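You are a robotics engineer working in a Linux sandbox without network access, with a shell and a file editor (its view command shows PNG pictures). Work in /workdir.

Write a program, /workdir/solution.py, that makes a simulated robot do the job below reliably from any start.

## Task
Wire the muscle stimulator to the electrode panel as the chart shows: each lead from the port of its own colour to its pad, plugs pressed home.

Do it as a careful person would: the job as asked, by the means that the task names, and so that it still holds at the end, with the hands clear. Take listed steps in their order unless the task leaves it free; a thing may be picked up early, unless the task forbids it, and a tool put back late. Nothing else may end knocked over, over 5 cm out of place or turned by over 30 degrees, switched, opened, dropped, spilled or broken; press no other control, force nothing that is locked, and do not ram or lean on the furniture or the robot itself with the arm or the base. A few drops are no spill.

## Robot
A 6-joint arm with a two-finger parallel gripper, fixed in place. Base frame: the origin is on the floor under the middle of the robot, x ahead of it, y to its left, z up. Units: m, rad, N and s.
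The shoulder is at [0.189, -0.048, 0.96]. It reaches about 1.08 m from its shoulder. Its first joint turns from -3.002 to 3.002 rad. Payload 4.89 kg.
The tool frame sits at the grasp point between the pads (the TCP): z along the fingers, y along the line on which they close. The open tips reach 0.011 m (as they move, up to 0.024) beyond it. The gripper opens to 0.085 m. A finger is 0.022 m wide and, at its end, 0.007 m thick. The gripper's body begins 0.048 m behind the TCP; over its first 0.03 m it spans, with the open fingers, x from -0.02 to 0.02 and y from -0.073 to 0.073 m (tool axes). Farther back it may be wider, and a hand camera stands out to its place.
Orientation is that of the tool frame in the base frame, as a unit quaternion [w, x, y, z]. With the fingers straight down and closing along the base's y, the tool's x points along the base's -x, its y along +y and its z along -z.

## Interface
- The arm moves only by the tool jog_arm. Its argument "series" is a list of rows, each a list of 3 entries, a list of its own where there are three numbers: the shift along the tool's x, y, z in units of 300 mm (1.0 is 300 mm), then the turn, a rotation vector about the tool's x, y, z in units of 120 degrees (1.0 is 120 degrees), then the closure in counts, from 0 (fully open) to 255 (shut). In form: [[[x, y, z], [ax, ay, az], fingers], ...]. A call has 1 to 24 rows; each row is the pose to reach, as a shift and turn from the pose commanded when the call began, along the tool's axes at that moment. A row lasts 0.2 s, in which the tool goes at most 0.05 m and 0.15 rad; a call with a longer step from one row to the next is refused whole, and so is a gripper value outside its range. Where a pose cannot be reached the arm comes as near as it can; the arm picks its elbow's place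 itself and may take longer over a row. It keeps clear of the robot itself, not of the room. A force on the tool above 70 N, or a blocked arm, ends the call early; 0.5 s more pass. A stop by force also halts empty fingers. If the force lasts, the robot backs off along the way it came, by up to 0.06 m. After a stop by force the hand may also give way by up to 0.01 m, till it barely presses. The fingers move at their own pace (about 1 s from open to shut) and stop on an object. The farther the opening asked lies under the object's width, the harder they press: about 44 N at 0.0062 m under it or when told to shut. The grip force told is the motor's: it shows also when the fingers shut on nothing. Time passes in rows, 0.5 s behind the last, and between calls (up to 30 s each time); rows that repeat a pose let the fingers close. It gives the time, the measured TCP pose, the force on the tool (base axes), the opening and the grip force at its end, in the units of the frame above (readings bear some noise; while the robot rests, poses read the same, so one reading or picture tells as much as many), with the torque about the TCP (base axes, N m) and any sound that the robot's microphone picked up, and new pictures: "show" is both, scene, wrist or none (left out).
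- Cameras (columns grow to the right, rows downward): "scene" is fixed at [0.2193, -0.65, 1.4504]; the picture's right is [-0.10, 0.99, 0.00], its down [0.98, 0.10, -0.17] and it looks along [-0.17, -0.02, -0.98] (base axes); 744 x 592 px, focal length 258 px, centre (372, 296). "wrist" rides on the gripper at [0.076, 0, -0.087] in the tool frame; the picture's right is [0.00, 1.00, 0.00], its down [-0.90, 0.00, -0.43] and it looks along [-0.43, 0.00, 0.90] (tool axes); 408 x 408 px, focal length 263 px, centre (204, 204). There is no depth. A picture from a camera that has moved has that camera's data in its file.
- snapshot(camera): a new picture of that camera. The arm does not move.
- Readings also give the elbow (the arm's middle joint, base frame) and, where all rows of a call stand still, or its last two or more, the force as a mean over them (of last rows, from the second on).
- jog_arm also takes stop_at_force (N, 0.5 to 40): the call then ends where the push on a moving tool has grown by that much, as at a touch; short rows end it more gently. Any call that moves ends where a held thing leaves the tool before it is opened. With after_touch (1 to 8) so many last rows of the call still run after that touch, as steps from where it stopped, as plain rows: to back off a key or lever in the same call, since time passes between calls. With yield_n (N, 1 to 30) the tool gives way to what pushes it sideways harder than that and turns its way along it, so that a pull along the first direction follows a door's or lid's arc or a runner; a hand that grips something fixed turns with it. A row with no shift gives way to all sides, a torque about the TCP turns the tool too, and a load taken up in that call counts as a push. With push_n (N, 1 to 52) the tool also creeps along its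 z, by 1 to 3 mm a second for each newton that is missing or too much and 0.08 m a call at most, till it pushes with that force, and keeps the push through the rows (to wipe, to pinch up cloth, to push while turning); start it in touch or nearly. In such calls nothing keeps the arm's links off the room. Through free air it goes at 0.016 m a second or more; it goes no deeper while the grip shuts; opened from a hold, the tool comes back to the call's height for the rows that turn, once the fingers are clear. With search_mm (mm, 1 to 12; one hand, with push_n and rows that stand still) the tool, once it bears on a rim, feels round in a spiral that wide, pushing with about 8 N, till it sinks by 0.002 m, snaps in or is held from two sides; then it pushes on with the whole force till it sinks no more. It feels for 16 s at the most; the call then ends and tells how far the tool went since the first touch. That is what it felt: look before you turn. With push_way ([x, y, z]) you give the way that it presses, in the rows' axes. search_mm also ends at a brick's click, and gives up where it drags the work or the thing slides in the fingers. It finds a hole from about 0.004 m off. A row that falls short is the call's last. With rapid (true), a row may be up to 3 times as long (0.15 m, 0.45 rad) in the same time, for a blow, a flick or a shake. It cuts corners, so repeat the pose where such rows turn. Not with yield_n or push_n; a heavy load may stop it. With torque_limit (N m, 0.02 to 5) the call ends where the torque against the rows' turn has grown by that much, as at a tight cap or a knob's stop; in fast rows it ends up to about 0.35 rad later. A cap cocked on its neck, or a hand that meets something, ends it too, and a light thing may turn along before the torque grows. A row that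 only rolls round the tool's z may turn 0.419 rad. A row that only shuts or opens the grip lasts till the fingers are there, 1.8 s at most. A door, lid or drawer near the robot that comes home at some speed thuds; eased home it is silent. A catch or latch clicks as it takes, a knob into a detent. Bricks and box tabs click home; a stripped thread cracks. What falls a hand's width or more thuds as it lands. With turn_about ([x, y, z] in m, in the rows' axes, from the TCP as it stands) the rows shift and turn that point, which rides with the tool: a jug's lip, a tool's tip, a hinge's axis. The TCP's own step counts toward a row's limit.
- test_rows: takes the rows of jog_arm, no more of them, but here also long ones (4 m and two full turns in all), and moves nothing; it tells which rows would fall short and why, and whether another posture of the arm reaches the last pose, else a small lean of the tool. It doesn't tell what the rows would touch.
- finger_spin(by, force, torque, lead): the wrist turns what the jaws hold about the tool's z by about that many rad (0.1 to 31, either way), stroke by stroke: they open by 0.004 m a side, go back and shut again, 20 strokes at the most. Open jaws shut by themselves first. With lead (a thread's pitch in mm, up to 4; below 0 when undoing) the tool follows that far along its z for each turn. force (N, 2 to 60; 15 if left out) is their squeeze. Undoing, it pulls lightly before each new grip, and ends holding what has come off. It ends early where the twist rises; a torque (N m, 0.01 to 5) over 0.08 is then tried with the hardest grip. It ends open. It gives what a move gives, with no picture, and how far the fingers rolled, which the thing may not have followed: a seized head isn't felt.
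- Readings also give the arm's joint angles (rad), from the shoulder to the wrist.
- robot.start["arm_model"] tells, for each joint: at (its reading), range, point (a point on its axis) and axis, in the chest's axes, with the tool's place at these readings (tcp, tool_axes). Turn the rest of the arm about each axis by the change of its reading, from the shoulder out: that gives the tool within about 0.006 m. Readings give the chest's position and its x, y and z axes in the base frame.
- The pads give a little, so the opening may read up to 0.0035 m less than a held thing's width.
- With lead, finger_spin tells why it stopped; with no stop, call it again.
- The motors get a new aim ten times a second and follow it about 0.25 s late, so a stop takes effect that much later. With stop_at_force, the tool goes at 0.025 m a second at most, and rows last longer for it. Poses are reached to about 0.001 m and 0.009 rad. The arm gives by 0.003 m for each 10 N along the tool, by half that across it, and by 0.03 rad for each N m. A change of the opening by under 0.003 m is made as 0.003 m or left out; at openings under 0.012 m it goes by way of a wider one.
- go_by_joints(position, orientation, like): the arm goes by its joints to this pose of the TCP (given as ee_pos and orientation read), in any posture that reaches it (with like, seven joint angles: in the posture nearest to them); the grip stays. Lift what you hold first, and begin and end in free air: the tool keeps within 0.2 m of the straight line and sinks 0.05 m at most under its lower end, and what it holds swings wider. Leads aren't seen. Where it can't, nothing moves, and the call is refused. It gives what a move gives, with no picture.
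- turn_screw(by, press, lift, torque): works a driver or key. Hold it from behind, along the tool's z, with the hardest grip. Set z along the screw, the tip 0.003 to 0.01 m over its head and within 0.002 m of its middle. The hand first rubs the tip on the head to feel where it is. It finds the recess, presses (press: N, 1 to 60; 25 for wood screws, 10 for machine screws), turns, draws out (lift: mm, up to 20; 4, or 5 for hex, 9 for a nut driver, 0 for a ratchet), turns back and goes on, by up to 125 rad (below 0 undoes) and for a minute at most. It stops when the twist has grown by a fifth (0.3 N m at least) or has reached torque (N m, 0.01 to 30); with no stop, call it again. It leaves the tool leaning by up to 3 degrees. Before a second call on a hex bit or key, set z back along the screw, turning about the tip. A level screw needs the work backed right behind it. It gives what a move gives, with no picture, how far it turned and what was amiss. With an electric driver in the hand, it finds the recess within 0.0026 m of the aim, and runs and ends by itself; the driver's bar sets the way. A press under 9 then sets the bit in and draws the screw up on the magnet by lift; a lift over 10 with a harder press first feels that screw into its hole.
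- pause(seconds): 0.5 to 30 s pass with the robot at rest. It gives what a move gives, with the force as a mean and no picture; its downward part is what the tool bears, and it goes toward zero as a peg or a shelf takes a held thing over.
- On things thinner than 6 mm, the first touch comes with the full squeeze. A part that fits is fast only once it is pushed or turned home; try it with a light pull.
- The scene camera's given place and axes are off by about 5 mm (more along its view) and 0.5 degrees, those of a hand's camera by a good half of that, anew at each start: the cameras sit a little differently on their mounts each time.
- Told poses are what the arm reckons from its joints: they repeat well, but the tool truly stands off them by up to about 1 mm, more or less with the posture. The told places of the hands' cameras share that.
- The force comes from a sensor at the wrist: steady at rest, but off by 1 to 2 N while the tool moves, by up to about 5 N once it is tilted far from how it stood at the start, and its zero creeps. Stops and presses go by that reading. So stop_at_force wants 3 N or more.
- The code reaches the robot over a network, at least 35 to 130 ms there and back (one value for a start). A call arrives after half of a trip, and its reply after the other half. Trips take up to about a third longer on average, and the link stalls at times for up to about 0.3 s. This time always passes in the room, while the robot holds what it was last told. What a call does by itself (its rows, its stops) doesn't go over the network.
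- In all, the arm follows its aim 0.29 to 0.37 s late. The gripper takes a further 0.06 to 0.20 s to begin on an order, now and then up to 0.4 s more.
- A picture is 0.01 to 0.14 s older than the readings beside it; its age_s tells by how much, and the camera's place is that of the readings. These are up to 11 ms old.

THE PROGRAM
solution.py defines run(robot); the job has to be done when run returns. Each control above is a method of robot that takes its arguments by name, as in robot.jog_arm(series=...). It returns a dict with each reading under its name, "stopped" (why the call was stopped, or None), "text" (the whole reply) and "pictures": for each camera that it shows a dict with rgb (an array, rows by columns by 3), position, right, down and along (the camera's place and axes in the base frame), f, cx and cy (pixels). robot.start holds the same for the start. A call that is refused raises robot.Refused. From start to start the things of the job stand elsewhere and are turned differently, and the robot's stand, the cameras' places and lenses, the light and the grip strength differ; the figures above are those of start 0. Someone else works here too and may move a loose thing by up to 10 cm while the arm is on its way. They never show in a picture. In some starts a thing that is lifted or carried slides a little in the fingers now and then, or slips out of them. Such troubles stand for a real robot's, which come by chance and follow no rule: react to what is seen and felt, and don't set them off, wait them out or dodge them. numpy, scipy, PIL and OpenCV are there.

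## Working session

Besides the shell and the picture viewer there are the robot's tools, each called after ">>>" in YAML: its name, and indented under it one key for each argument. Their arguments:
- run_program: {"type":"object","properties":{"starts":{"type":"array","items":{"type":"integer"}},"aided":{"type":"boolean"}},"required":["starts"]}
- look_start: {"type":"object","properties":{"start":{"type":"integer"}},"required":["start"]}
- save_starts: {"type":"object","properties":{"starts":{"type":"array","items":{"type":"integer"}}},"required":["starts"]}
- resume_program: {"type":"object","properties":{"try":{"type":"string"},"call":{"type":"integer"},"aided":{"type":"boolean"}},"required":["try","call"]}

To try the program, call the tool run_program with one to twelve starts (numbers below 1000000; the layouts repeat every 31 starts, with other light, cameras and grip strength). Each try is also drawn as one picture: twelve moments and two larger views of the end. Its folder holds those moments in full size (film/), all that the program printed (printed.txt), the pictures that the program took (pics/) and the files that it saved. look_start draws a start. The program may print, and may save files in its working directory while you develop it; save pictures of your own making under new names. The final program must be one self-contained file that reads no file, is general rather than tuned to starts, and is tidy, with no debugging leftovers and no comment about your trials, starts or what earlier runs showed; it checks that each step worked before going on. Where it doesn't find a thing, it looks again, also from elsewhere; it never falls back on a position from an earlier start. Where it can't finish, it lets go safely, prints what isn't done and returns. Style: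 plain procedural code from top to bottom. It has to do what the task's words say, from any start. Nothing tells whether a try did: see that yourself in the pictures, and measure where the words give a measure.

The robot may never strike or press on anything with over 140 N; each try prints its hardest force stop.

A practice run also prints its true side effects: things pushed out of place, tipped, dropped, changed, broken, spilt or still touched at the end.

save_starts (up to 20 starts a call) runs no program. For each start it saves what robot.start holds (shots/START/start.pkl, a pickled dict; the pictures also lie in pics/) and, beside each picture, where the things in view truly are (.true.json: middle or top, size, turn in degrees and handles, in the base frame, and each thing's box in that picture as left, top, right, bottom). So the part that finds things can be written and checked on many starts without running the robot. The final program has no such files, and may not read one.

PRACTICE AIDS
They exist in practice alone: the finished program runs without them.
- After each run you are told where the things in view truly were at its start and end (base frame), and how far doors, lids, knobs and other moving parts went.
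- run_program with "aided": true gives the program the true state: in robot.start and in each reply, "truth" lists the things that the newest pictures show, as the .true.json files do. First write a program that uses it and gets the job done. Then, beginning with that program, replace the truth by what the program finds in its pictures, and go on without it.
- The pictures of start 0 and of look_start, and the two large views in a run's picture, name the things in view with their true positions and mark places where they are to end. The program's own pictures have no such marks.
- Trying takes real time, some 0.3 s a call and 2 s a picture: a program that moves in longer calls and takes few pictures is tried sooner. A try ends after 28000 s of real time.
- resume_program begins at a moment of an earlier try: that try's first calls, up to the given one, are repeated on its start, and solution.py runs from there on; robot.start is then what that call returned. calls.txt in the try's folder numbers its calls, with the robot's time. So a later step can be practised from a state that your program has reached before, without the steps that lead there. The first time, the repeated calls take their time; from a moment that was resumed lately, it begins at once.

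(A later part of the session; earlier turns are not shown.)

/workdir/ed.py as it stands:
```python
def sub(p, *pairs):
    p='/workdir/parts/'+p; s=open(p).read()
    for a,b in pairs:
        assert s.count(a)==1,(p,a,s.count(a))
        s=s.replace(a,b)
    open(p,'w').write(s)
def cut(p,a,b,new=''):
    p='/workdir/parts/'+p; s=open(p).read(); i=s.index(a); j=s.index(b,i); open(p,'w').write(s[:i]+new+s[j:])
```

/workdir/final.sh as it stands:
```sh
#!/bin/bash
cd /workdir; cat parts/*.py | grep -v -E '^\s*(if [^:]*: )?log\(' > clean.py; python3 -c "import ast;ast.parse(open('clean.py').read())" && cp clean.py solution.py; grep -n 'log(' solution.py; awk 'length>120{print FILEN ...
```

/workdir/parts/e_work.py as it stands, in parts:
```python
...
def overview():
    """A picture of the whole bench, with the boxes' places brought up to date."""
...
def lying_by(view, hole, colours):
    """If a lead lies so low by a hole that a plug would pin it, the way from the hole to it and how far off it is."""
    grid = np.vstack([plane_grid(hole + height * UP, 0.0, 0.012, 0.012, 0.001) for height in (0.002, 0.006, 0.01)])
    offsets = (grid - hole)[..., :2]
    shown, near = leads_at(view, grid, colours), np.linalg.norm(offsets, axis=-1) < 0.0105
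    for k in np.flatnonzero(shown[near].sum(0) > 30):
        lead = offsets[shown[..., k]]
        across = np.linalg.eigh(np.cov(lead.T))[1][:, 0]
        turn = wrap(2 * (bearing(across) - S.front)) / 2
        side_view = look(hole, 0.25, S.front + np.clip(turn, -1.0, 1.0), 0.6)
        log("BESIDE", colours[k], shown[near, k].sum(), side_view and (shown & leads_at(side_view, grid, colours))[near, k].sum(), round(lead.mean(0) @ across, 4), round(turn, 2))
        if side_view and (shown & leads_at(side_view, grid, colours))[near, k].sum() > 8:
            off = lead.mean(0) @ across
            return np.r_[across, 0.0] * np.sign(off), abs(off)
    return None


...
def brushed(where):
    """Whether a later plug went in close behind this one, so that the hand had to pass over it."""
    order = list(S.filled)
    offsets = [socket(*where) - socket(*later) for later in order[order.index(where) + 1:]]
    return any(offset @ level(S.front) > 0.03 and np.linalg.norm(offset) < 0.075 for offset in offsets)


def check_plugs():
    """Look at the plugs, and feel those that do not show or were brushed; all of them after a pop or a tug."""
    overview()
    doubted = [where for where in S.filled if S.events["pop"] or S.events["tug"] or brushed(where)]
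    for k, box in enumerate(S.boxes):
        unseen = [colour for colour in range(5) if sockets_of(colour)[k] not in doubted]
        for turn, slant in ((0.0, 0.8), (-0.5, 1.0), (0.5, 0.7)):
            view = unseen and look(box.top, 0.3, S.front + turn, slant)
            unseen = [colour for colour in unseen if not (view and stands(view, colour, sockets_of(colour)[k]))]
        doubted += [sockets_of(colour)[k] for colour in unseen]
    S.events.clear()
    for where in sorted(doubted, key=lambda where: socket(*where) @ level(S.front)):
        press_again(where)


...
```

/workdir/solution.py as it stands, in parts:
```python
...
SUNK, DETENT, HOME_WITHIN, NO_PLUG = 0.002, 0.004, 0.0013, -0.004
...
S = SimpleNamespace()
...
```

```bash
cd /workdir && python3 - <<'EOF'
from ed import *
sub('e_work.py',('np.r_[across, 0.0] * np.sign(off), abs(off)','np.r_[across, 0.0] * np.copysign(1.0, off), abs(off)'),
('''    """Look at the plugs, and feel those that do not show or were brushed; all of them after a pop or a tug."""
    overview()
    doubted = [where for where in S.filled if S.events["pop"] or S.events["tug"] or brushed(where)]
''','''    """Look at the plugs, and feel those that do not show, stood high or were brushed; all after a pop or a tug."""
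    overview()
    doubted = [where for where, out in S.filled.items()
               if out > HOME_WITHIN or brushed(where) or S.events["pop"] or S.events["tug"]]
'''))
EOF
./final.sh && python3 lint.py | head -2; md5sum solution.py; sed -n 272,798p solution.py
```

```text
1779 solution.py
unused top ['run']
snapshot shadows {'k'}
ddff2d746e63b6f8a336919213287bb0  solution.py
# ---------------------------------------------------------------- the two boxes

def box_points(box, local):
    """Points on a box's top, from its own axes."""
    local = np.asarray(local, float)
    return box.top + local[..., :1] * level(box.yaw) + local[..., 1:2] * level(box.yaw + np.pi / 2)


def face_pattern(kind, cell):
    """How white and how colourful a box's top looks, with a rim of table around it."""
    x, y, _ = np.moveaxis(plane_grid(np.zeros(3), 0.0, kind.half[0] + 0.004, kind.half[1] + 0.004, cell / 3), -1, 0)

    def patch(at_x, at_y, half_x, half_y):
        return (abs(x - at_x) < half_x) & (abs(y - at_y) < half_y)

    face = np.full(x.shape + (2,), (0.4, 0.0), np.float32)
    face[patch(0, 0, *kind.half)] = (1.0, 0.0) if kind is STIMULATOR else (0.2, 0.25)
    if kind is STIMULATOR:
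        face[patch(0.07, 0.029, 0.036, 0.01)] = (0.5, 0.1)
        face[patch(-0.048, 0.031, 0.06, 0.004)] = (0.6, 0.0)
    for hole_x, hole_y in kind.holes:
        if kind is STIMULATOR:
            face[np.hypot(x - hole_x, y - hole_y) < 0.015] = (0.2, 0.45)
            face[patch(hole_x, hole_y - 0.025, 0.004, 0.006)] = (0.6, 0.0)
        else:
            face[patch(hole_x - 0.005, hole_y, 0.031, 0.024)] = (1.0, 0.0)
            face[patch(hole_x - 0.025, hole_y, 0.006, 0.007)] = (0.5, 0.0)
        face[np.hypot(x - hole_x, y - hole_y) < 0.003] = (0.1, 0.0)
    rows, columns = (2 * (n // 6) + 1 for n in x.shape)
    return cv2.resize(face, (columns, rows), interpolation=cv2.INTER_AREA)


def match_box(view, kind, around, span, yaws, cell=0.004):
    """The best match of a box's top on the level of the given point, within the span of it."""
    low, high = view.rgb.min(2), view.rgb.max(2)
    image = cv2.GaussianBlur(np.dstack([low, high - low]), (0, 0), 0.7)
    pattern = face_pattern(kind, cell)
    rows, columns = pattern.shape[:2]
    best = SimpleNamespace(kind=kind, score=-1.0, top=around, yaw=yaws[0])
    for yaw in yaws:
        grid = plane_grid(around, yaw, span + columns // 2 * cell, span + rows // 2 * cell, cell)
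        values, seen = sample(view, image, grid)
        if not seen.any():
            continue
        values[~seen] = values[seen].mean(0)
        scores = cv2.matchTemplate(values, pattern, cv2.TM_CCOEFF_NORMED)
        share = cv2.blur(seen.astype(np.float32), (columns, rows))[rows // 2:, columns // 2:]
        scores[share[:scores.shape[0], :scores.shape[1]] < 0.5] = -1
        _, score, _, (column, row) = cv2.minMaxLoc(scores)
        if score > best.score:
            best = SimpleNamespace(kind=kind, score=score, top=grid[row + rows // 2, column + columns // 2], yaw=yaw)
    return best


def find_holes(view, box):
    """The pixels of the open sockets that lie where the box is believed to have them, by their numbers."""
    found = {}
    for number, hole in enumerate(box_points(box, box.kind.holes)):
        grid = plane_grid(hole, box.yaw, 0.013, 0.013, 0.0005)
        values, seen = sample(view, view.rgb, grid)
        if not seen[10:-10, 10:-10].all():
            continue
        middle = np.median(values[seen], axis=0)
        shade = values @ middle / (middle @ middle)
        spot = cv2.GaussianBlur(shade, (0, 0), 3)[14:-14, 14:-14]
        row, column = np.add(np.unravel_index(spot.argmin(), spot.shape), 14)
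        distance = np.linalg.norm(grid - grid[row, column], axis=-1)
        ring = shade[(distance > 0.0058) & (distance < 0.0075)]
        bright, dark = np.median(ring), spot.min()
        if dark > 0.8 * bright or np.percentile(ring, 5) < bright - 0.4 * (bright - dark):
            continue
        weight = np.clip(bright - 0.25 * (bright - dark) - shade, 0, None) * (distance < 0.0055)
        found[number] = project(view, (grid * weight[..., None]).sum((0, 1)) / weight.sum())
    return found


def locate_box(view, guess, span, turn):
    """The box near a guess, placed by its sockets; None where the picture does not show it."""
    box = match_box(view, guess.kind, guess.top, span, guess.yaw + np.arange(-turn, turn + 0.01, 0.06))
    box = match_box(view, box.kind, box.top, 0.008, box.yaw + np.arange(-0.06, 0.07, 0.015), 0.002)
    if box.score < 0.45:
        return None
    box.holes = find_holes(view, box)
    if box.holes:
        seen = on_plane(view, list(box.holes.values()), box.top[2]) @ [1, 1j, 0]
        drawn = box.kind.holes[list(box.holes)] @ [1, 1j]
        if len(box.holes) > 1:
            box.yaw = np.angle(((seen - seen.mean()) * np.conj(drawn - drawn.mean())).sum())
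        middle = seen.mean() - drawn.mean() * np.exp(1j * box.yaw)
        box.top = np.array([middle.real, middle.imag, box.top[2]])
    return box


def search_boxes():
    """Sweep the camera round the robot, and yield both boxes whenever it has seen one of them better."""
    start = bearing(here()[:3] - ARM_BASE)
    stations = [(0.58, start + swing) for swing in (0.0, -0.6, 0.6, -1.2, 1.2, -1.8, 1.8, -2.4, 2.4)]
    stations += [(0.68, start + swing) for swing in (0.3, -0.3, 0.9, -0.9, 1.5, -1.5)]
    found = {}
    while stations:
        reach, way = stations.pop(0)
        pose = np.r_[ARM_BASE + reach * level(way) + 0.2 * UP, way + np.pi, 0.0]
        if arm_posture(pose) is None:
            continue
        now = here()
        pans = np.linspace(bearing(now[:3] - ARM_BASE), way, 5)[1:]
        if not move(np.r_[now[:2], max(now[2], pose[2] - 0.05), now[3:]],
                    *[np.r_[ARM_BASE + reach * level(pan) + 0.2 * UP, pan + np.pi, 0.0] for pan in pans]):
            continue
        view, better = snapshot(), False
        for kind in (STIMULATOR, PANEL):
            ahead = pose[:3] + 0.15 * level(way)
            yaws = np.arange(0, 2 * np.pi, 0.13)
            box = max((match_box(view, kind, np.r_[ahead[:2], height + kind.height], 0.45, yaws, 0.006)
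                       for height in (0.68, 0.74, 0.8)), key=lambda b: b.score)
            box = max((match_box(view, kind, on_plane(view, project(view, box.top), box.top[2] + rise), 0.012,
                                 box.yaw + flip + np.arange(-0.1, 0.11, 0.025), 0.002)
                       for rise in np.arange(-0.03, 0.031, 0.01) for flip in (0, np.pi)), key=lambda b: b.score)
            if box.score > (found[kind.name].score - 0.03 if kind.name in found else 0.58):
                if not found:
                    stations[:0] = [(0.64, bearing(box.top - ARM_BASE) + swing) for swing in (0.0, 0.35, -0.35)]
                found[kind.name], better = box, True
        if better and len(found) == 2 and np.linalg.norm(found["stimulator"].top - found["panel"].top) < 0.5:
            yield [found["stimulator"], found["panel"]]


def fit_mount(sightings, felt=None):
    """The camera's mount, the table's height and the boxes' places that best explain the sockets seen."""
    def unpack(x):
        return [SimpleNamespace(kind=box.kind, top=np.r_[x[7 + 3 * k:9 + 3 * k], x[6] + box.kind.height],
                                yaw=x[9 + 3 * k]) for k, box in enumerate(S.boxes)]

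    def misses(x):
        boxes = unpack(x)
        pixels = [project(view, box_points(boxes[k], boxes[k].kind.holes[list(holes)]), x[:6])
                  - np.array(list(holes.values())) for k, view, holes in sightings]
        known = np.r_[x[:3] / 0.003, x[3:6] / 0.005, 0.0 if felt is None else (x[6] - felt) / 0.0001]
        return np.r_[np.concatenate(pixels).ravel(), 0.5 * known]

    first = np.r_[S.mount, felt or S.table, np.ravel([[*box.top[:2], box.yaw] for box in S.boxes])]
    fit = optimize.least_squares(misses, first, x_scale=0.001, loss="soft_l1", f_scale=0.7)
    return fit.x[:6], fit.x[6], unpack(fit.x), np.sqrt(np.mean(fit.fun[:-7] ** 2))


def set_bench():
    """The middle of the two boxes on the table, and the way from there towards the robot's side."""
    first, second = S.boxes
    S.middle = np.r_[(first.top + second.top)[:2] / 2, S.table]
    along = np.angle(np.exp(2j * np.array([first.yaw, second.yaw, bearing(second.top - first.top)])).sum()) / 2
    S.front = min((along + np.pi / 2, along - np.pi / 2), key=lambda way: level(way) @ (S.middle - ARM_BASE))


def bench(right, ahead, up=0.0):
    """A point to the right of and in front of the boxes' middle."""
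    return S.middle + right * level(S.front + np.pi / 2) + ahead * level(S.front) + up * UP


def socket(k, number):
    return box_points(S.boxes[k], S.boxes[k].kind.holes[number])


def sockets_of(colour):
    """A lead's port and pad, each as (box, number)."""
    return [(0, colour), (1, S.pads[colour])]


def free_sockets(colour):
    return [where for where in sockets_of(colour) if where not in S.filled]


def anchors(colour):
    """The places at which a lead is plugged in."""
    return [socket(*where) for where in sockets_of(colour) if where in S.filled]


def feel_table(box):
    """The table's height, by a touch on a box's top with the hand leaning as it does to plug in."""
    pose = corner_pose(box_points(box, box.kind.blank), S.front, -np.pi / 4)
    if not travel(shifted(pose, 0.05 * UP)):
        return np.nan
    move(shifted(pose, 0.01 * UP), stop_at_force=5)
    move(shifted(pose, -0.006 * UP), stop_at_force=5)
    press(LIGHT_TOUCH)
    felt = S.table + here()[2] - pose[2]
    rise_clear()
    return felt


def calibrate():
    """Look at the sockets from several sides and touch the boxes, to learn the camera's mount and the heights."""
    for _ in range(3):
        sightings = []
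        for k, (turn, slant) in itertools.product((0, 1), ((0.0, 0.0), (-0.8, 0.45), (0.8, 0.45))):
            view = look(S.boxes[k].top, 0.28, S.front + turn, slant)
            guesses = [SimpleNamespace(kind=S.boxes[k].kind, top=S.boxes[k].top, yaw=S.boxes[k].yaw + flip)
                       for flip in (0, np.pi) if view]
            box = max(filter(None, (locate_box(view, guess, 0.12, 0.5) for guess in guesses)),
                      key=lambda box: box.score, default=None)
            if box and len(box.holes) >= 4:
                S.boxes[k] = box
                sightings.append((k, view, box.holes))
        if {k for k, _, _ in sightings} != {0, 1}:
            return False
        mount, table, boxes, miss = fit_mount(sightings)
        if len(sightings) < 4 or miss > 0.4:
            continue
        S.mount, S.table, S.boxes = mount, table, boxes
        set_bench()
        set_grip(SHUT)
        felt = np.array([feel_table(box) for box in S.boxes[::-1]])[::-1]
        set_grip(OPEN)
        if np.ptp(felt) < 0.0025 and abs(felt.mean() - S.table) < 0.008:
            S.mount, S.table, S.boxes, miss = fit_mount(sightings, felt.mean())
            for box, table in zip(S.boxes, felt):
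                box.top[2] = table + box.kind.height
            set_bench()
            discs = np.array([socket(0, number) + circle(0.009) for number in range(5)])
            shades = np.concatenate([sample(view, tint(view), discs)[0] for k, view, _ in sightings if k == 0], 1)
            S.palette = np.median(shades, axis=1) @ [1, 1j]
            return True
    return False


def find_bench():
    for S.boxes in search_boxes():
        S.table = max(box.top[2] - box.kind.height for box in S.boxes)
        set_bench()
        if calibrate():
            return
    raise GiveUp("the stimulator and the panel were not found")


# ---------------------------------------------------------------- colours and the chart

def unbleach(shades, bleached):
    """Restore overexposed colours: strengthen the pale ones, and give white patches the colour of their rims."""
    shades = shades * (1 + bleached * np.interp(abs(shades), [0.14, 0.24, 0.4, 0.65], [0, 1.2, 0.6, 0]))
    patches, count = ndimage.label((bleached > 0.5) & (abs(shades) < 0.42))
    rims = np.where(patches, 0, ndimage.grey_dilation(patches, 3)).ravel()
    real, imaginary, size = (np.bincount(rims, part.ravel(), count + 1)
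                             for part in (shades.real, shades.imag, rims > 0))
    around = ((real + 1j * imaginary) / np.maximum(size, 1))[patches]
    return np.where((patches > 0) & (abs(around) > 0.3), 0.6 * np.exp(1j * np.angle(around)), shades)


def tint(view):
    """Each pixel's place on the colour wheel, with the light's cast taken out."""
    if not hasattr(view, "tint"):
        rgb = cv2.GaussianBlur(view.rgb, (0, 0), 0.6)
        bleached = np.clip((rgb.max(2) - 240) / 12, 0, 1)
        for limit in (0.3, 0.12):
            high, low = rgb.max(2), rgb.min(2)
            grey = rgb[(high - low < limit * high) & (high > 45) & (low < 240)]
            if len(grey) > 500:
                rgb = rgb / np.median(grey / grey.mean(1, keepdims=True), axis=0)
        shades = unbleach(rgb @ np.exp(2j * np.pi / 3 * np.arange(3)) / (rgb.max(2) + 10), bleached)
        view.tint = np.dstack([shades.real, shades.imag]).astype(np.float32)
    return view.tint


def colour_shares(shades):
    """How fully each pixel has each port's colour, from 0 to 1."""
    ratio = (shades @ [1, 1j])[..., None] / S.palette
    off = abs(np.angle(ratio))
    return (np.minimum(abs(ratio), 1) * (off <= np.minimum(off.min(-1, keepdims=True), 0.35))).astype(np.float32)


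def chart_dots(view):
    """The pixels of the five coloured dots in the chart's drawing of the panel, or None."""
    shades = tint(view) @ [1, 1j]
    shares = colour_shares(tint(view))
    teal = (abs(shades) > 0.2) & (abs(wrap(np.angle(shades) - np.radians(190))) < 0.35)
    for outline in cv2.findContours(teal.astype(np.uint8), cv2.RETR_EXTERNAL, cv2.CHAIN_APPROX_SIMPLE)[0]:
        drawing = cv2.fillConvexPoly(np.zeros(teal.shape, np.uint8), cv2.convexHull(outline), 1)
        if drawing.sum() < 1500:
            continue
        dots = [ndimage.binary_opening((shares[..., colour] > 0.6) & (drawing > 0), iterations=2)
                for colour in range(5)]
        if all(0.008 < dot.sum() / drawing.sum() < 0.06 and ndimage.label(dot)[1] == 1 for dot in dots):
            return np.array([ndimage.center_of_mass(dot)[::-1] for dot in dots])
    return None


def read_chart():
    """The pad of each colour."""
    for right, distance in ((0.05, 0.42), (0.2, 0.42), (-0.12, 0.42), (0.05, 0.55), (0.35, 0.5), (-0.3, 0.5)):
        view = look(bench(right, -0.16, 0.13), distance, S.front, 0.9)
        dots = chart_dots(view) if view else None
        if dots is None:
            continue
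        rays = np.c_[(dots - view.centre) / view.f, np.ones(5)] @ camera(view)[1].T
        drawn = np.c_[rays @ level(S.front + np.pi / 2), rays[:, 2]] / (rays @ -level(S.front))[:, None]
        drawn, holes = [(points - points.mean(0)) / points.std(0) for points in (drawn, PANEL.holes)]
        misses = spatial.distance.cdist(drawn, holes)
        colours, pads = optimize.linear_sum_assignment(misses)
        if misses[colours, pads].max() < 0.75:
            return pads.tolist()
    raise GiveUp("the chart could not be read")


# ---------------------------------------------------------------- plugs and leads in the pictures

def plug_axes(plug):
    """Columns: towards the pin, across, and the third way."""
    return Rotation.from_euler("ZYX", [plug.yaw, -plug.rise, plug.roll]).as_matrix()


def table_map(views, centre, half_x, half_y):
    """The loose colours on the table from above in millimetre cells, each from the nearest camera that sees it."""
    grid = plane_grid(np.r_[centre[:2], S.table + PLUG_HALF], S.front + np.pi / 2, half_x, half_y, 0.001)
    shares, nearest = np.zeros(grid.shape[:2] + (5,), np.float32), np.full(grid.shape[:2], np.inf)
    bare = np.zeros(grid.shape[:2], bool)
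    for view in views:
        shades, seen = sample(view, tint(view), grid)
        distance = np.where(seen, np.linalg.norm(grid - camera(view)[0], axis=-1), np.inf)
        nearer = distance < nearest
        shares[nearer], bare[nearer] = colour_shares(shades[nearer]), np.linalg.norm(shades[nearer], axis=-1) < 0.2
        nearest = np.minimum(nearest, distance)
        for colour in range(5):
            fixed = np.zeros(view.rgb.shape[:2], np.uint8)
            rims = [socket(0, colour) + circle(0.017)]
            rims += [socket(*where) + np.vstack([circle(0.011), circle(0.011) + 0.04 * UP])
                     for where in sockets_of(colour) if where in S.filled]
            for rim in rims:
                cv2.fillConvexPoly(fixed, cv2.convexHull(np.round(project(view, rim)).astype(np.int32)), 1)
            shares[nearer & (sample(view, fixed, grid)[0] > 0), colour] = 0
    return SimpleNamespace(grid=grid, shares=shares, bare=bare, views=views)


def cell_of(chart, points):
    """Row and column of points on a table map."""
    offset = (np.asarray(points) - chart.grid[0, 0]) / 0.001
    return np.stack([offset @ unit(chart.grid[1, 0] - chart.grid[0, 0]),
                     offset @ unit(chart.grid[0, 1] - chart.grid[0, 0])])


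def spot_plugs(chart, colour):
    """Plug-shaped patches of a colour with a lead at one end, the likeliest first."""
    share = chart.shares[..., colour]
    blob = cv2.GaussianBlur(share, (0, 0), 4.5)
    peaks = (blob == cv2.dilate(blob, np.ones((25, 25)))) & (blob > 0.5) & (blob > cv2.blur(share, (45, 45)) + 0.25)
    share = cv2.GaussianBlur(share, (0, 0), 0.8)
    yaws = np.arange(0, 2 * np.pi, 0.1)
    starts = np.array(list(itertools.product(np.arange(-8, 9, 2.0), (-1.5, 0.0, 1.5)))) @ [1, 1j]

    def under(peak, alongs, acrosses):
        offsets = np.add.outer(np.asarray(alongs), 1j * np.asarray(acrosses))
        spots = (starts[:, None, None] + offsets) * np.exp(1j * yaws)[:, None, None, None]
        return ndimage.map_coordinates(share, [peak[0] + spots.imag, peak[1] + spots.real], order=1)

    plugs = []
    for peak in np.argwhere(peaks):
        body = under(peak, range(-12, 13, 3), (-4.5, 0, 4.5)).mean((2, 3))
        sides = under(peak, range(-12, 13, 4), (-13, 13)).mean((2, 3))
        ahead = under(peak, (20, 23, 26), (-4, 0, 4)).mean((2, 3))
        shoulders = under(peak, (-21, -25), (-9, 9)).mean((2, 3))
        tail = under(peak, range(-34, -17, 4), (-3, -1.5, 0, 1.5, 3)).max(3).mean(2)
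        scores = body - sides - 0.7 * ahead - 0.7 * shoulders + 0.4 * tail
        turn, start = np.unravel_index(scores.argmax(), scores.shape)
        yaw = yaws[turn] + bearing(chart.grid[0, 1] - chart.grid[0, 0])
        centre = chart.grid[tuple(peak)] + 0.001 * (starts[start].real * level(yaw)
                                                    + starts[start].imag * level(yaw + np.pi / 2))
        if scores.max() > 0.7 and (centre - S.middle) @ level(S.front) > -0.11:
            plugs.append(SimpleNamespace(colour=colour, centre=centre, yaw=yaw, rise=0.0, roll=0.0,
                                         score=scores.max()))
    plugs.sort(key=lambda plug: -plug.score)
    return [plug for k, plug in enumerate(plugs)
            if all(np.linalg.norm(plug.centre - other.centre) > 0.02 for other in plugs[:k])]


def outline_patch(view, colour, centre, R, margin, held=False):
    """The pixels about a plug that can tell where its outline is, with their share of its colour.

    Unless the plug is held, the fingers and the ring of its own colour round its port are left out.
    """
    ends = project(view, centre + np.outer([BODY_HALF + 0.002, -BODY_HALF - 0.003], R[:, 0]))
    scale = view.f / np.linalg.norm(centre - camera(view)[0])
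    near = np.zeros(view.rgb.shape[:2], np.uint8)
    cv2.line(near, *[tuple(int(c) for c in end.round()) for end in ends], 1, int(2 * scale * (PLUG_HALF + margin)))
    rows, columns = np.nonzero(near if held else near * unhidden(view))
    shares = colour_shares(tint(view)[rows, columns])
    own = shares[:, colour]
    port = socket(0, colour)
    off_ring = np.linalg.norm(on_plane(view, np.c_[columns, rows], port[2]) - port, axis=1) > 0.017
    usable = ((shares.max(1) < 0.4) | (own > 0)) & (off_ring | held)
    full = max(0.5, np.percentile(own, 85)) if len(own) else 1.0
    return view, np.c_[columns, rows][usable].astype(float), np.minimum(own[usable] / full, 1)


def outline_misses(patch, centre, R, swell):
    """How far the outline of a plug in this pose is from the colours of a patch, pixel by pixel."""
    view, pixels, share = patch
    half = np.array([BODY_HALF, PLUG_HALF, PLUG_HALF]) - 0.001
    corners = half * list(itertools.product((-1, 1), repeat=3))
    scale = view.f / ((centre - camera(view)[0]) @ camera(view)[1][:, 2])
    drawn = project(view, centre + corners @ R.T)
    hull = drawn[cv2.convexHull(drawn.astype(np.float32), returnPoints=False)[:, 0]]
    edges = np.roll(hull, -1, axis=0) - hull
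    normals = np.c_[edges[:, 1], -edges[:, 0]] / np.linalg.norm(edges, axis=1, keepdims=True).clip(1e-6)
    body = (pixels @ normals.T - (hull * normals).sum(1)).max(1) - 0.001 * scale
    root, end = project(view, centre - np.outer([BODY_HALF, BODY_HALF + 0.025], R[:, 0]))
    part = np.clip((pixels - root) @ (end - root) / ((end - root) @ (end - root) + 1e-6), 0, 1)
    radius = np.interp(part, [0.0, 0.3, 0.5], [0.0036, 0.003, LEAD_RADIUS])
    collar = np.linalg.norm(pixels - root - part[:, None] * (end - root), axis=1) - radius * scale
    return 0.5 - 0.5 * np.tanh((np.minimum(body, collar) - swell) / 1.3) - share


def fit_plug(plug, views):
    """The pose of a loose plug that fits its outlines in the views; its misfit is near 0 if all agree.

    A slight rise is only believed if one of the views is from the side.
    """
    def build(x):
        height = floor + PLUG_HALF + BODY_HALF * abs(np.sin(x[4])) + x[2]
        return SimpleNamespace(colour=plug.colour, centre=np.r_[x[:2], height], yaw=x[3], rise=x[4], roll=x[5])

    def misses(x):
        posed = build(x)
        lying = [x[2] / 0.004, x[4] / 0.15, x[5] / 0.2, (x[6] - 0.5) / 0.5]
        return np.concatenate([outline_misses(patch, posed.centre, plug_axes(posed), x[6]) for patch in patches]
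                              + [0.4 * np.array(lying)])

    floor = ground(plug.centre)
    x = np.r_[plug.centre[:2], max(plug.centre[2] - floor - PLUG_HALF, 0.001), plug.yaw, plug.rise, plug.roll, 0.5]
    for margin in (0.009, 0.005):
        patches = [outline_patch(view, plug.colour, build(x).centre, plug_axes(build(x)), margin) for view in views]
        patches = [patch for patch in patches if len(patch[2]) > 60]
        fit = optimize.least_squares(misses, x, bounds=([-np.inf] * 2 + [0] + [-np.inf] * 3 + [-1], [np.inf] * 6 + [2]),
                                     x_scale=[0.001] * 3 + [0.1] * 3 + [0.5], loss="soft_l1", f_scale=0.3, max_nfev=25)
        x = fit.x
    fitted = build(x)
    if all(abs(unit(fitted.centre - camera(view)[0]) @ level(fitted.yaw + np.pi / 2)) < 0.7 for view in views):
        fitted.rise *= fitted.rise ** 2 / (fitted.rise ** 2 + 0.17 ** 2)
    fitted.views = views
    fitted.misfit = np.sqrt(np.mean(fit.fun[:-4] ** 2)) if patches else 1.0
    return fitted


def fits(colour, misfit):
    """Whether an outline fits well enough; the more tries on its lead have come to nothing, the less is asked."""
    return misfit < 0.225 + 0.02 * np.clip(S.tries[colour] - 1, 0, 5)


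def measure_plug(plug, views):
    """A spotted plug's pose in space: first its height along the nearest camera's ray, then the full fit."""
    def coloured(view, centre, yaw, length=0.012, width=0.004):
        shades, seen = sample(view, tint(view), plane_grid(centre, yaw, length, width, 0.004))
        return colour_shares(shades)[..., plug.colour].mean() * (seen.mean() > 0.75)

    views = sorted((view for view in views if coloured(view, plug.centre, plug.yaw, 0.024, 0.016)),
                   key=lambda view: np.linalg.norm(camera(view)[0] - plug.centre))[:3]
    if not views:
        return None
    places = [on_plane(views[0], project(views[0], plug.centre), S.table + PLUG_HALF + lift)
              for lift in np.arange(0, 0.07, 0.004)]
    plug.centre = max(places, key=lambda place: sum(coloured(view, place, plug.yaw) for view in views) - 2 * place[2])
    score, plug = plug.score, fit_plug(plug, views)
    plug.doubt = plug.misfit - 0.2 * score + 0.1 * ((plug.centre - S.middle) @ level(S.front) < 0)
    inside, around = (coloured(views[0], plug.centre, plug.yaw, *size) for size in ((0.008, 0.004), (0.024, 0.016)))
    plausible = inside > 0.55 and 0 < around < 0.6 * inside and box_distance(plug.centre) > 0.002
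    return plug if plausible and fits(plug.colour, plug.misfit) else None


def slide_along(patch, centre, R):
    """How far along its axis a plug stands from where it is believed to be, and the misfit there.

    The plug's colour outside its outline counts for less, since a thing behind it may have the same.
    """
    slides = np.arange(-0.012, 0.0121, 0.0005)
    misses = np.array([outline_misses(patch, centre + slide * R[:, 0], R, 0.3) for slide in slides])
    misfits = np.sqrt(np.mean(np.maximum(misses, -0.3 * misses) ** 2, axis=1))
    return slides[misfits.argmin()], misfits.min()


def seen_at(chart, point, height):
    """Where a point appears on another level, to the camera from which the map has it."""
    view = min(chart.views, key=lambda view: np.linalg.norm(camera(view)[0] - point))
    return on_plane(view, project(view, point), height)


def follow_lead(chart, plug):
    """Points along the lead that leaves a plug, on the table or on a box, each with the bearing back to the plug."""
    share = cv2.GaussianBlur(chart.shares[..., plug.colour], (0, 0), 1.2)
    root = plug.centre - (BODY_HALF + COLLAR_LENGTH) * plug_axes(plug)[:, 0]
    point, way, spots = seen_at(chart, root, S.table + PLUG_HALF), plug.yaw, []
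    for _ in range(16 if anchors(plug.colour) else 26):
        ways = way + np.linspace(-0.5, 0.5, 21)
        steps = point - np.multiply.outer([0.006, 0.012, 0.018, 0.024], [level(way) for way in ways])
        found = [0.5, 0.5, 0.2, 0.2] @ ndimage.map_coordinates(share, cell_of(chart, steps), order=1)
        way, point = ways[found.argmax()], steps[1, found.argmax()]
        if found.max() < 0.15 or any(np.linalg.norm(point - anchor) < 0.08 for anchor in anchors(plug.colour)):
            break
        floor = max(ground(seen_at(chart, point, box.top[2])) for box in S.boxes)
        spots.append((seen_at(chart, point, floor + LEAD_RADIUS), way))
    return spots


def far_end(view, colour, origin):
    """Points near the farthest place from the origin at which a lead is seen on the table, each with its bearing."""
    chart = table_map([view], bench(0.0, 0.16), 0.52, 0.27)
    thin = (chart.shares[..., colour] > 0.35) & (cv2.blur(chart.bare.astype(np.float32), (51, 51)) > 0.55)
    pieces = ndimage.label(cv2.dilate(thin.astype(np.uint8), np.ones((21, 21))))[0]
    points = chart.grid[thin & (pieces == np.bincount(pieces[thin], minlength=1).argmax())]
    tip = max(points, key=lambda point: np.linalg.norm(point - origin), default=origin)
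    bands = [points[abs(np.linalg.norm(points - tip, axis=1) - back) < 0.005] for back in np.arange(0.005, 0.09, 0.012)]
    middles = [band.mean(0) for band in bands if len(band)]
    return [(point, bearing(outer - inner)) for outer, point, inner in zip(middles, middles[1:], middles[2:])]


def covered_length(chart, ends):
    """For how many millimetres the lead between two plugs is hidden under other loose leads."""
    colour = ends[0].colour
    loose = [other for other in range(5) if other != colour and len(free_sockets(other)) == 2]
    own, foreign = chart.shares[..., colour], chart.shares[..., loose].sum(-1)
    cost = np.where(foreign > 0.4, 1.0, np.where(own > 0.35, 0.0, 0.3)) + 1e-4
    cost[(chart.shares.sum(-1) > 0.4) & (foreign + own < 0.4)] = 0.01
    usable = cv2.dilate((chart.shares.sum(-1) > 0.3).astype(np.uint8), np.ones((5, 5))) > 0
    index = np.cumsum(usable).reshape(usable.shape) - 1
    links = [(index[a][both], index[b][both], (cost[a][both] + cost[b][both]) / 2)
             for a, b in ((np.s_[1:], np.s_[:-1]), (np.s_[:, 1:], np.s_[:, :-1])) for both in [usable[a] & usable[b]]]
    first, second, weights = (np.concatenate(column) for column in zip(*links))
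    graph = sparse.csr_matrix((weights, (first, second)), shape=(usable.sum(),) * 2)
    cells = cell_of(chart, [plug.centre + 0.01 * level(plug.yaw) for plug in ends]).round().astype(int)
    source, target = index[tuple(np.clip(cells, 0, np.array(usable.shape)[:, None] - 1))]
    return min(dijkstra(graph, directed=False, indices=source)[target], 20.0)
```

```bash
cd /workdir && md5sum solution.py && wc -l solution.py && python3 lint.py; ls runs | tail -5
```

```text
ddff2d746e63b6f8a336919213287bb0  solution.py
1779 solution.py
unused top ['run']
snapshot shadows {'k'}
fit_mount shadows {'k'}
socket shadows {'k'}
calibrate shadows {'k'}
spot_plugs shadows {'k'}
follow_box shadows {'k'}
overview shadows {'k'}
lying_by shadows {'k'}
box_shows shadows {'k'}
check_plugs shadows {'k'}
057_start161
057_start163
057_start164
057_start172
057_start173
```

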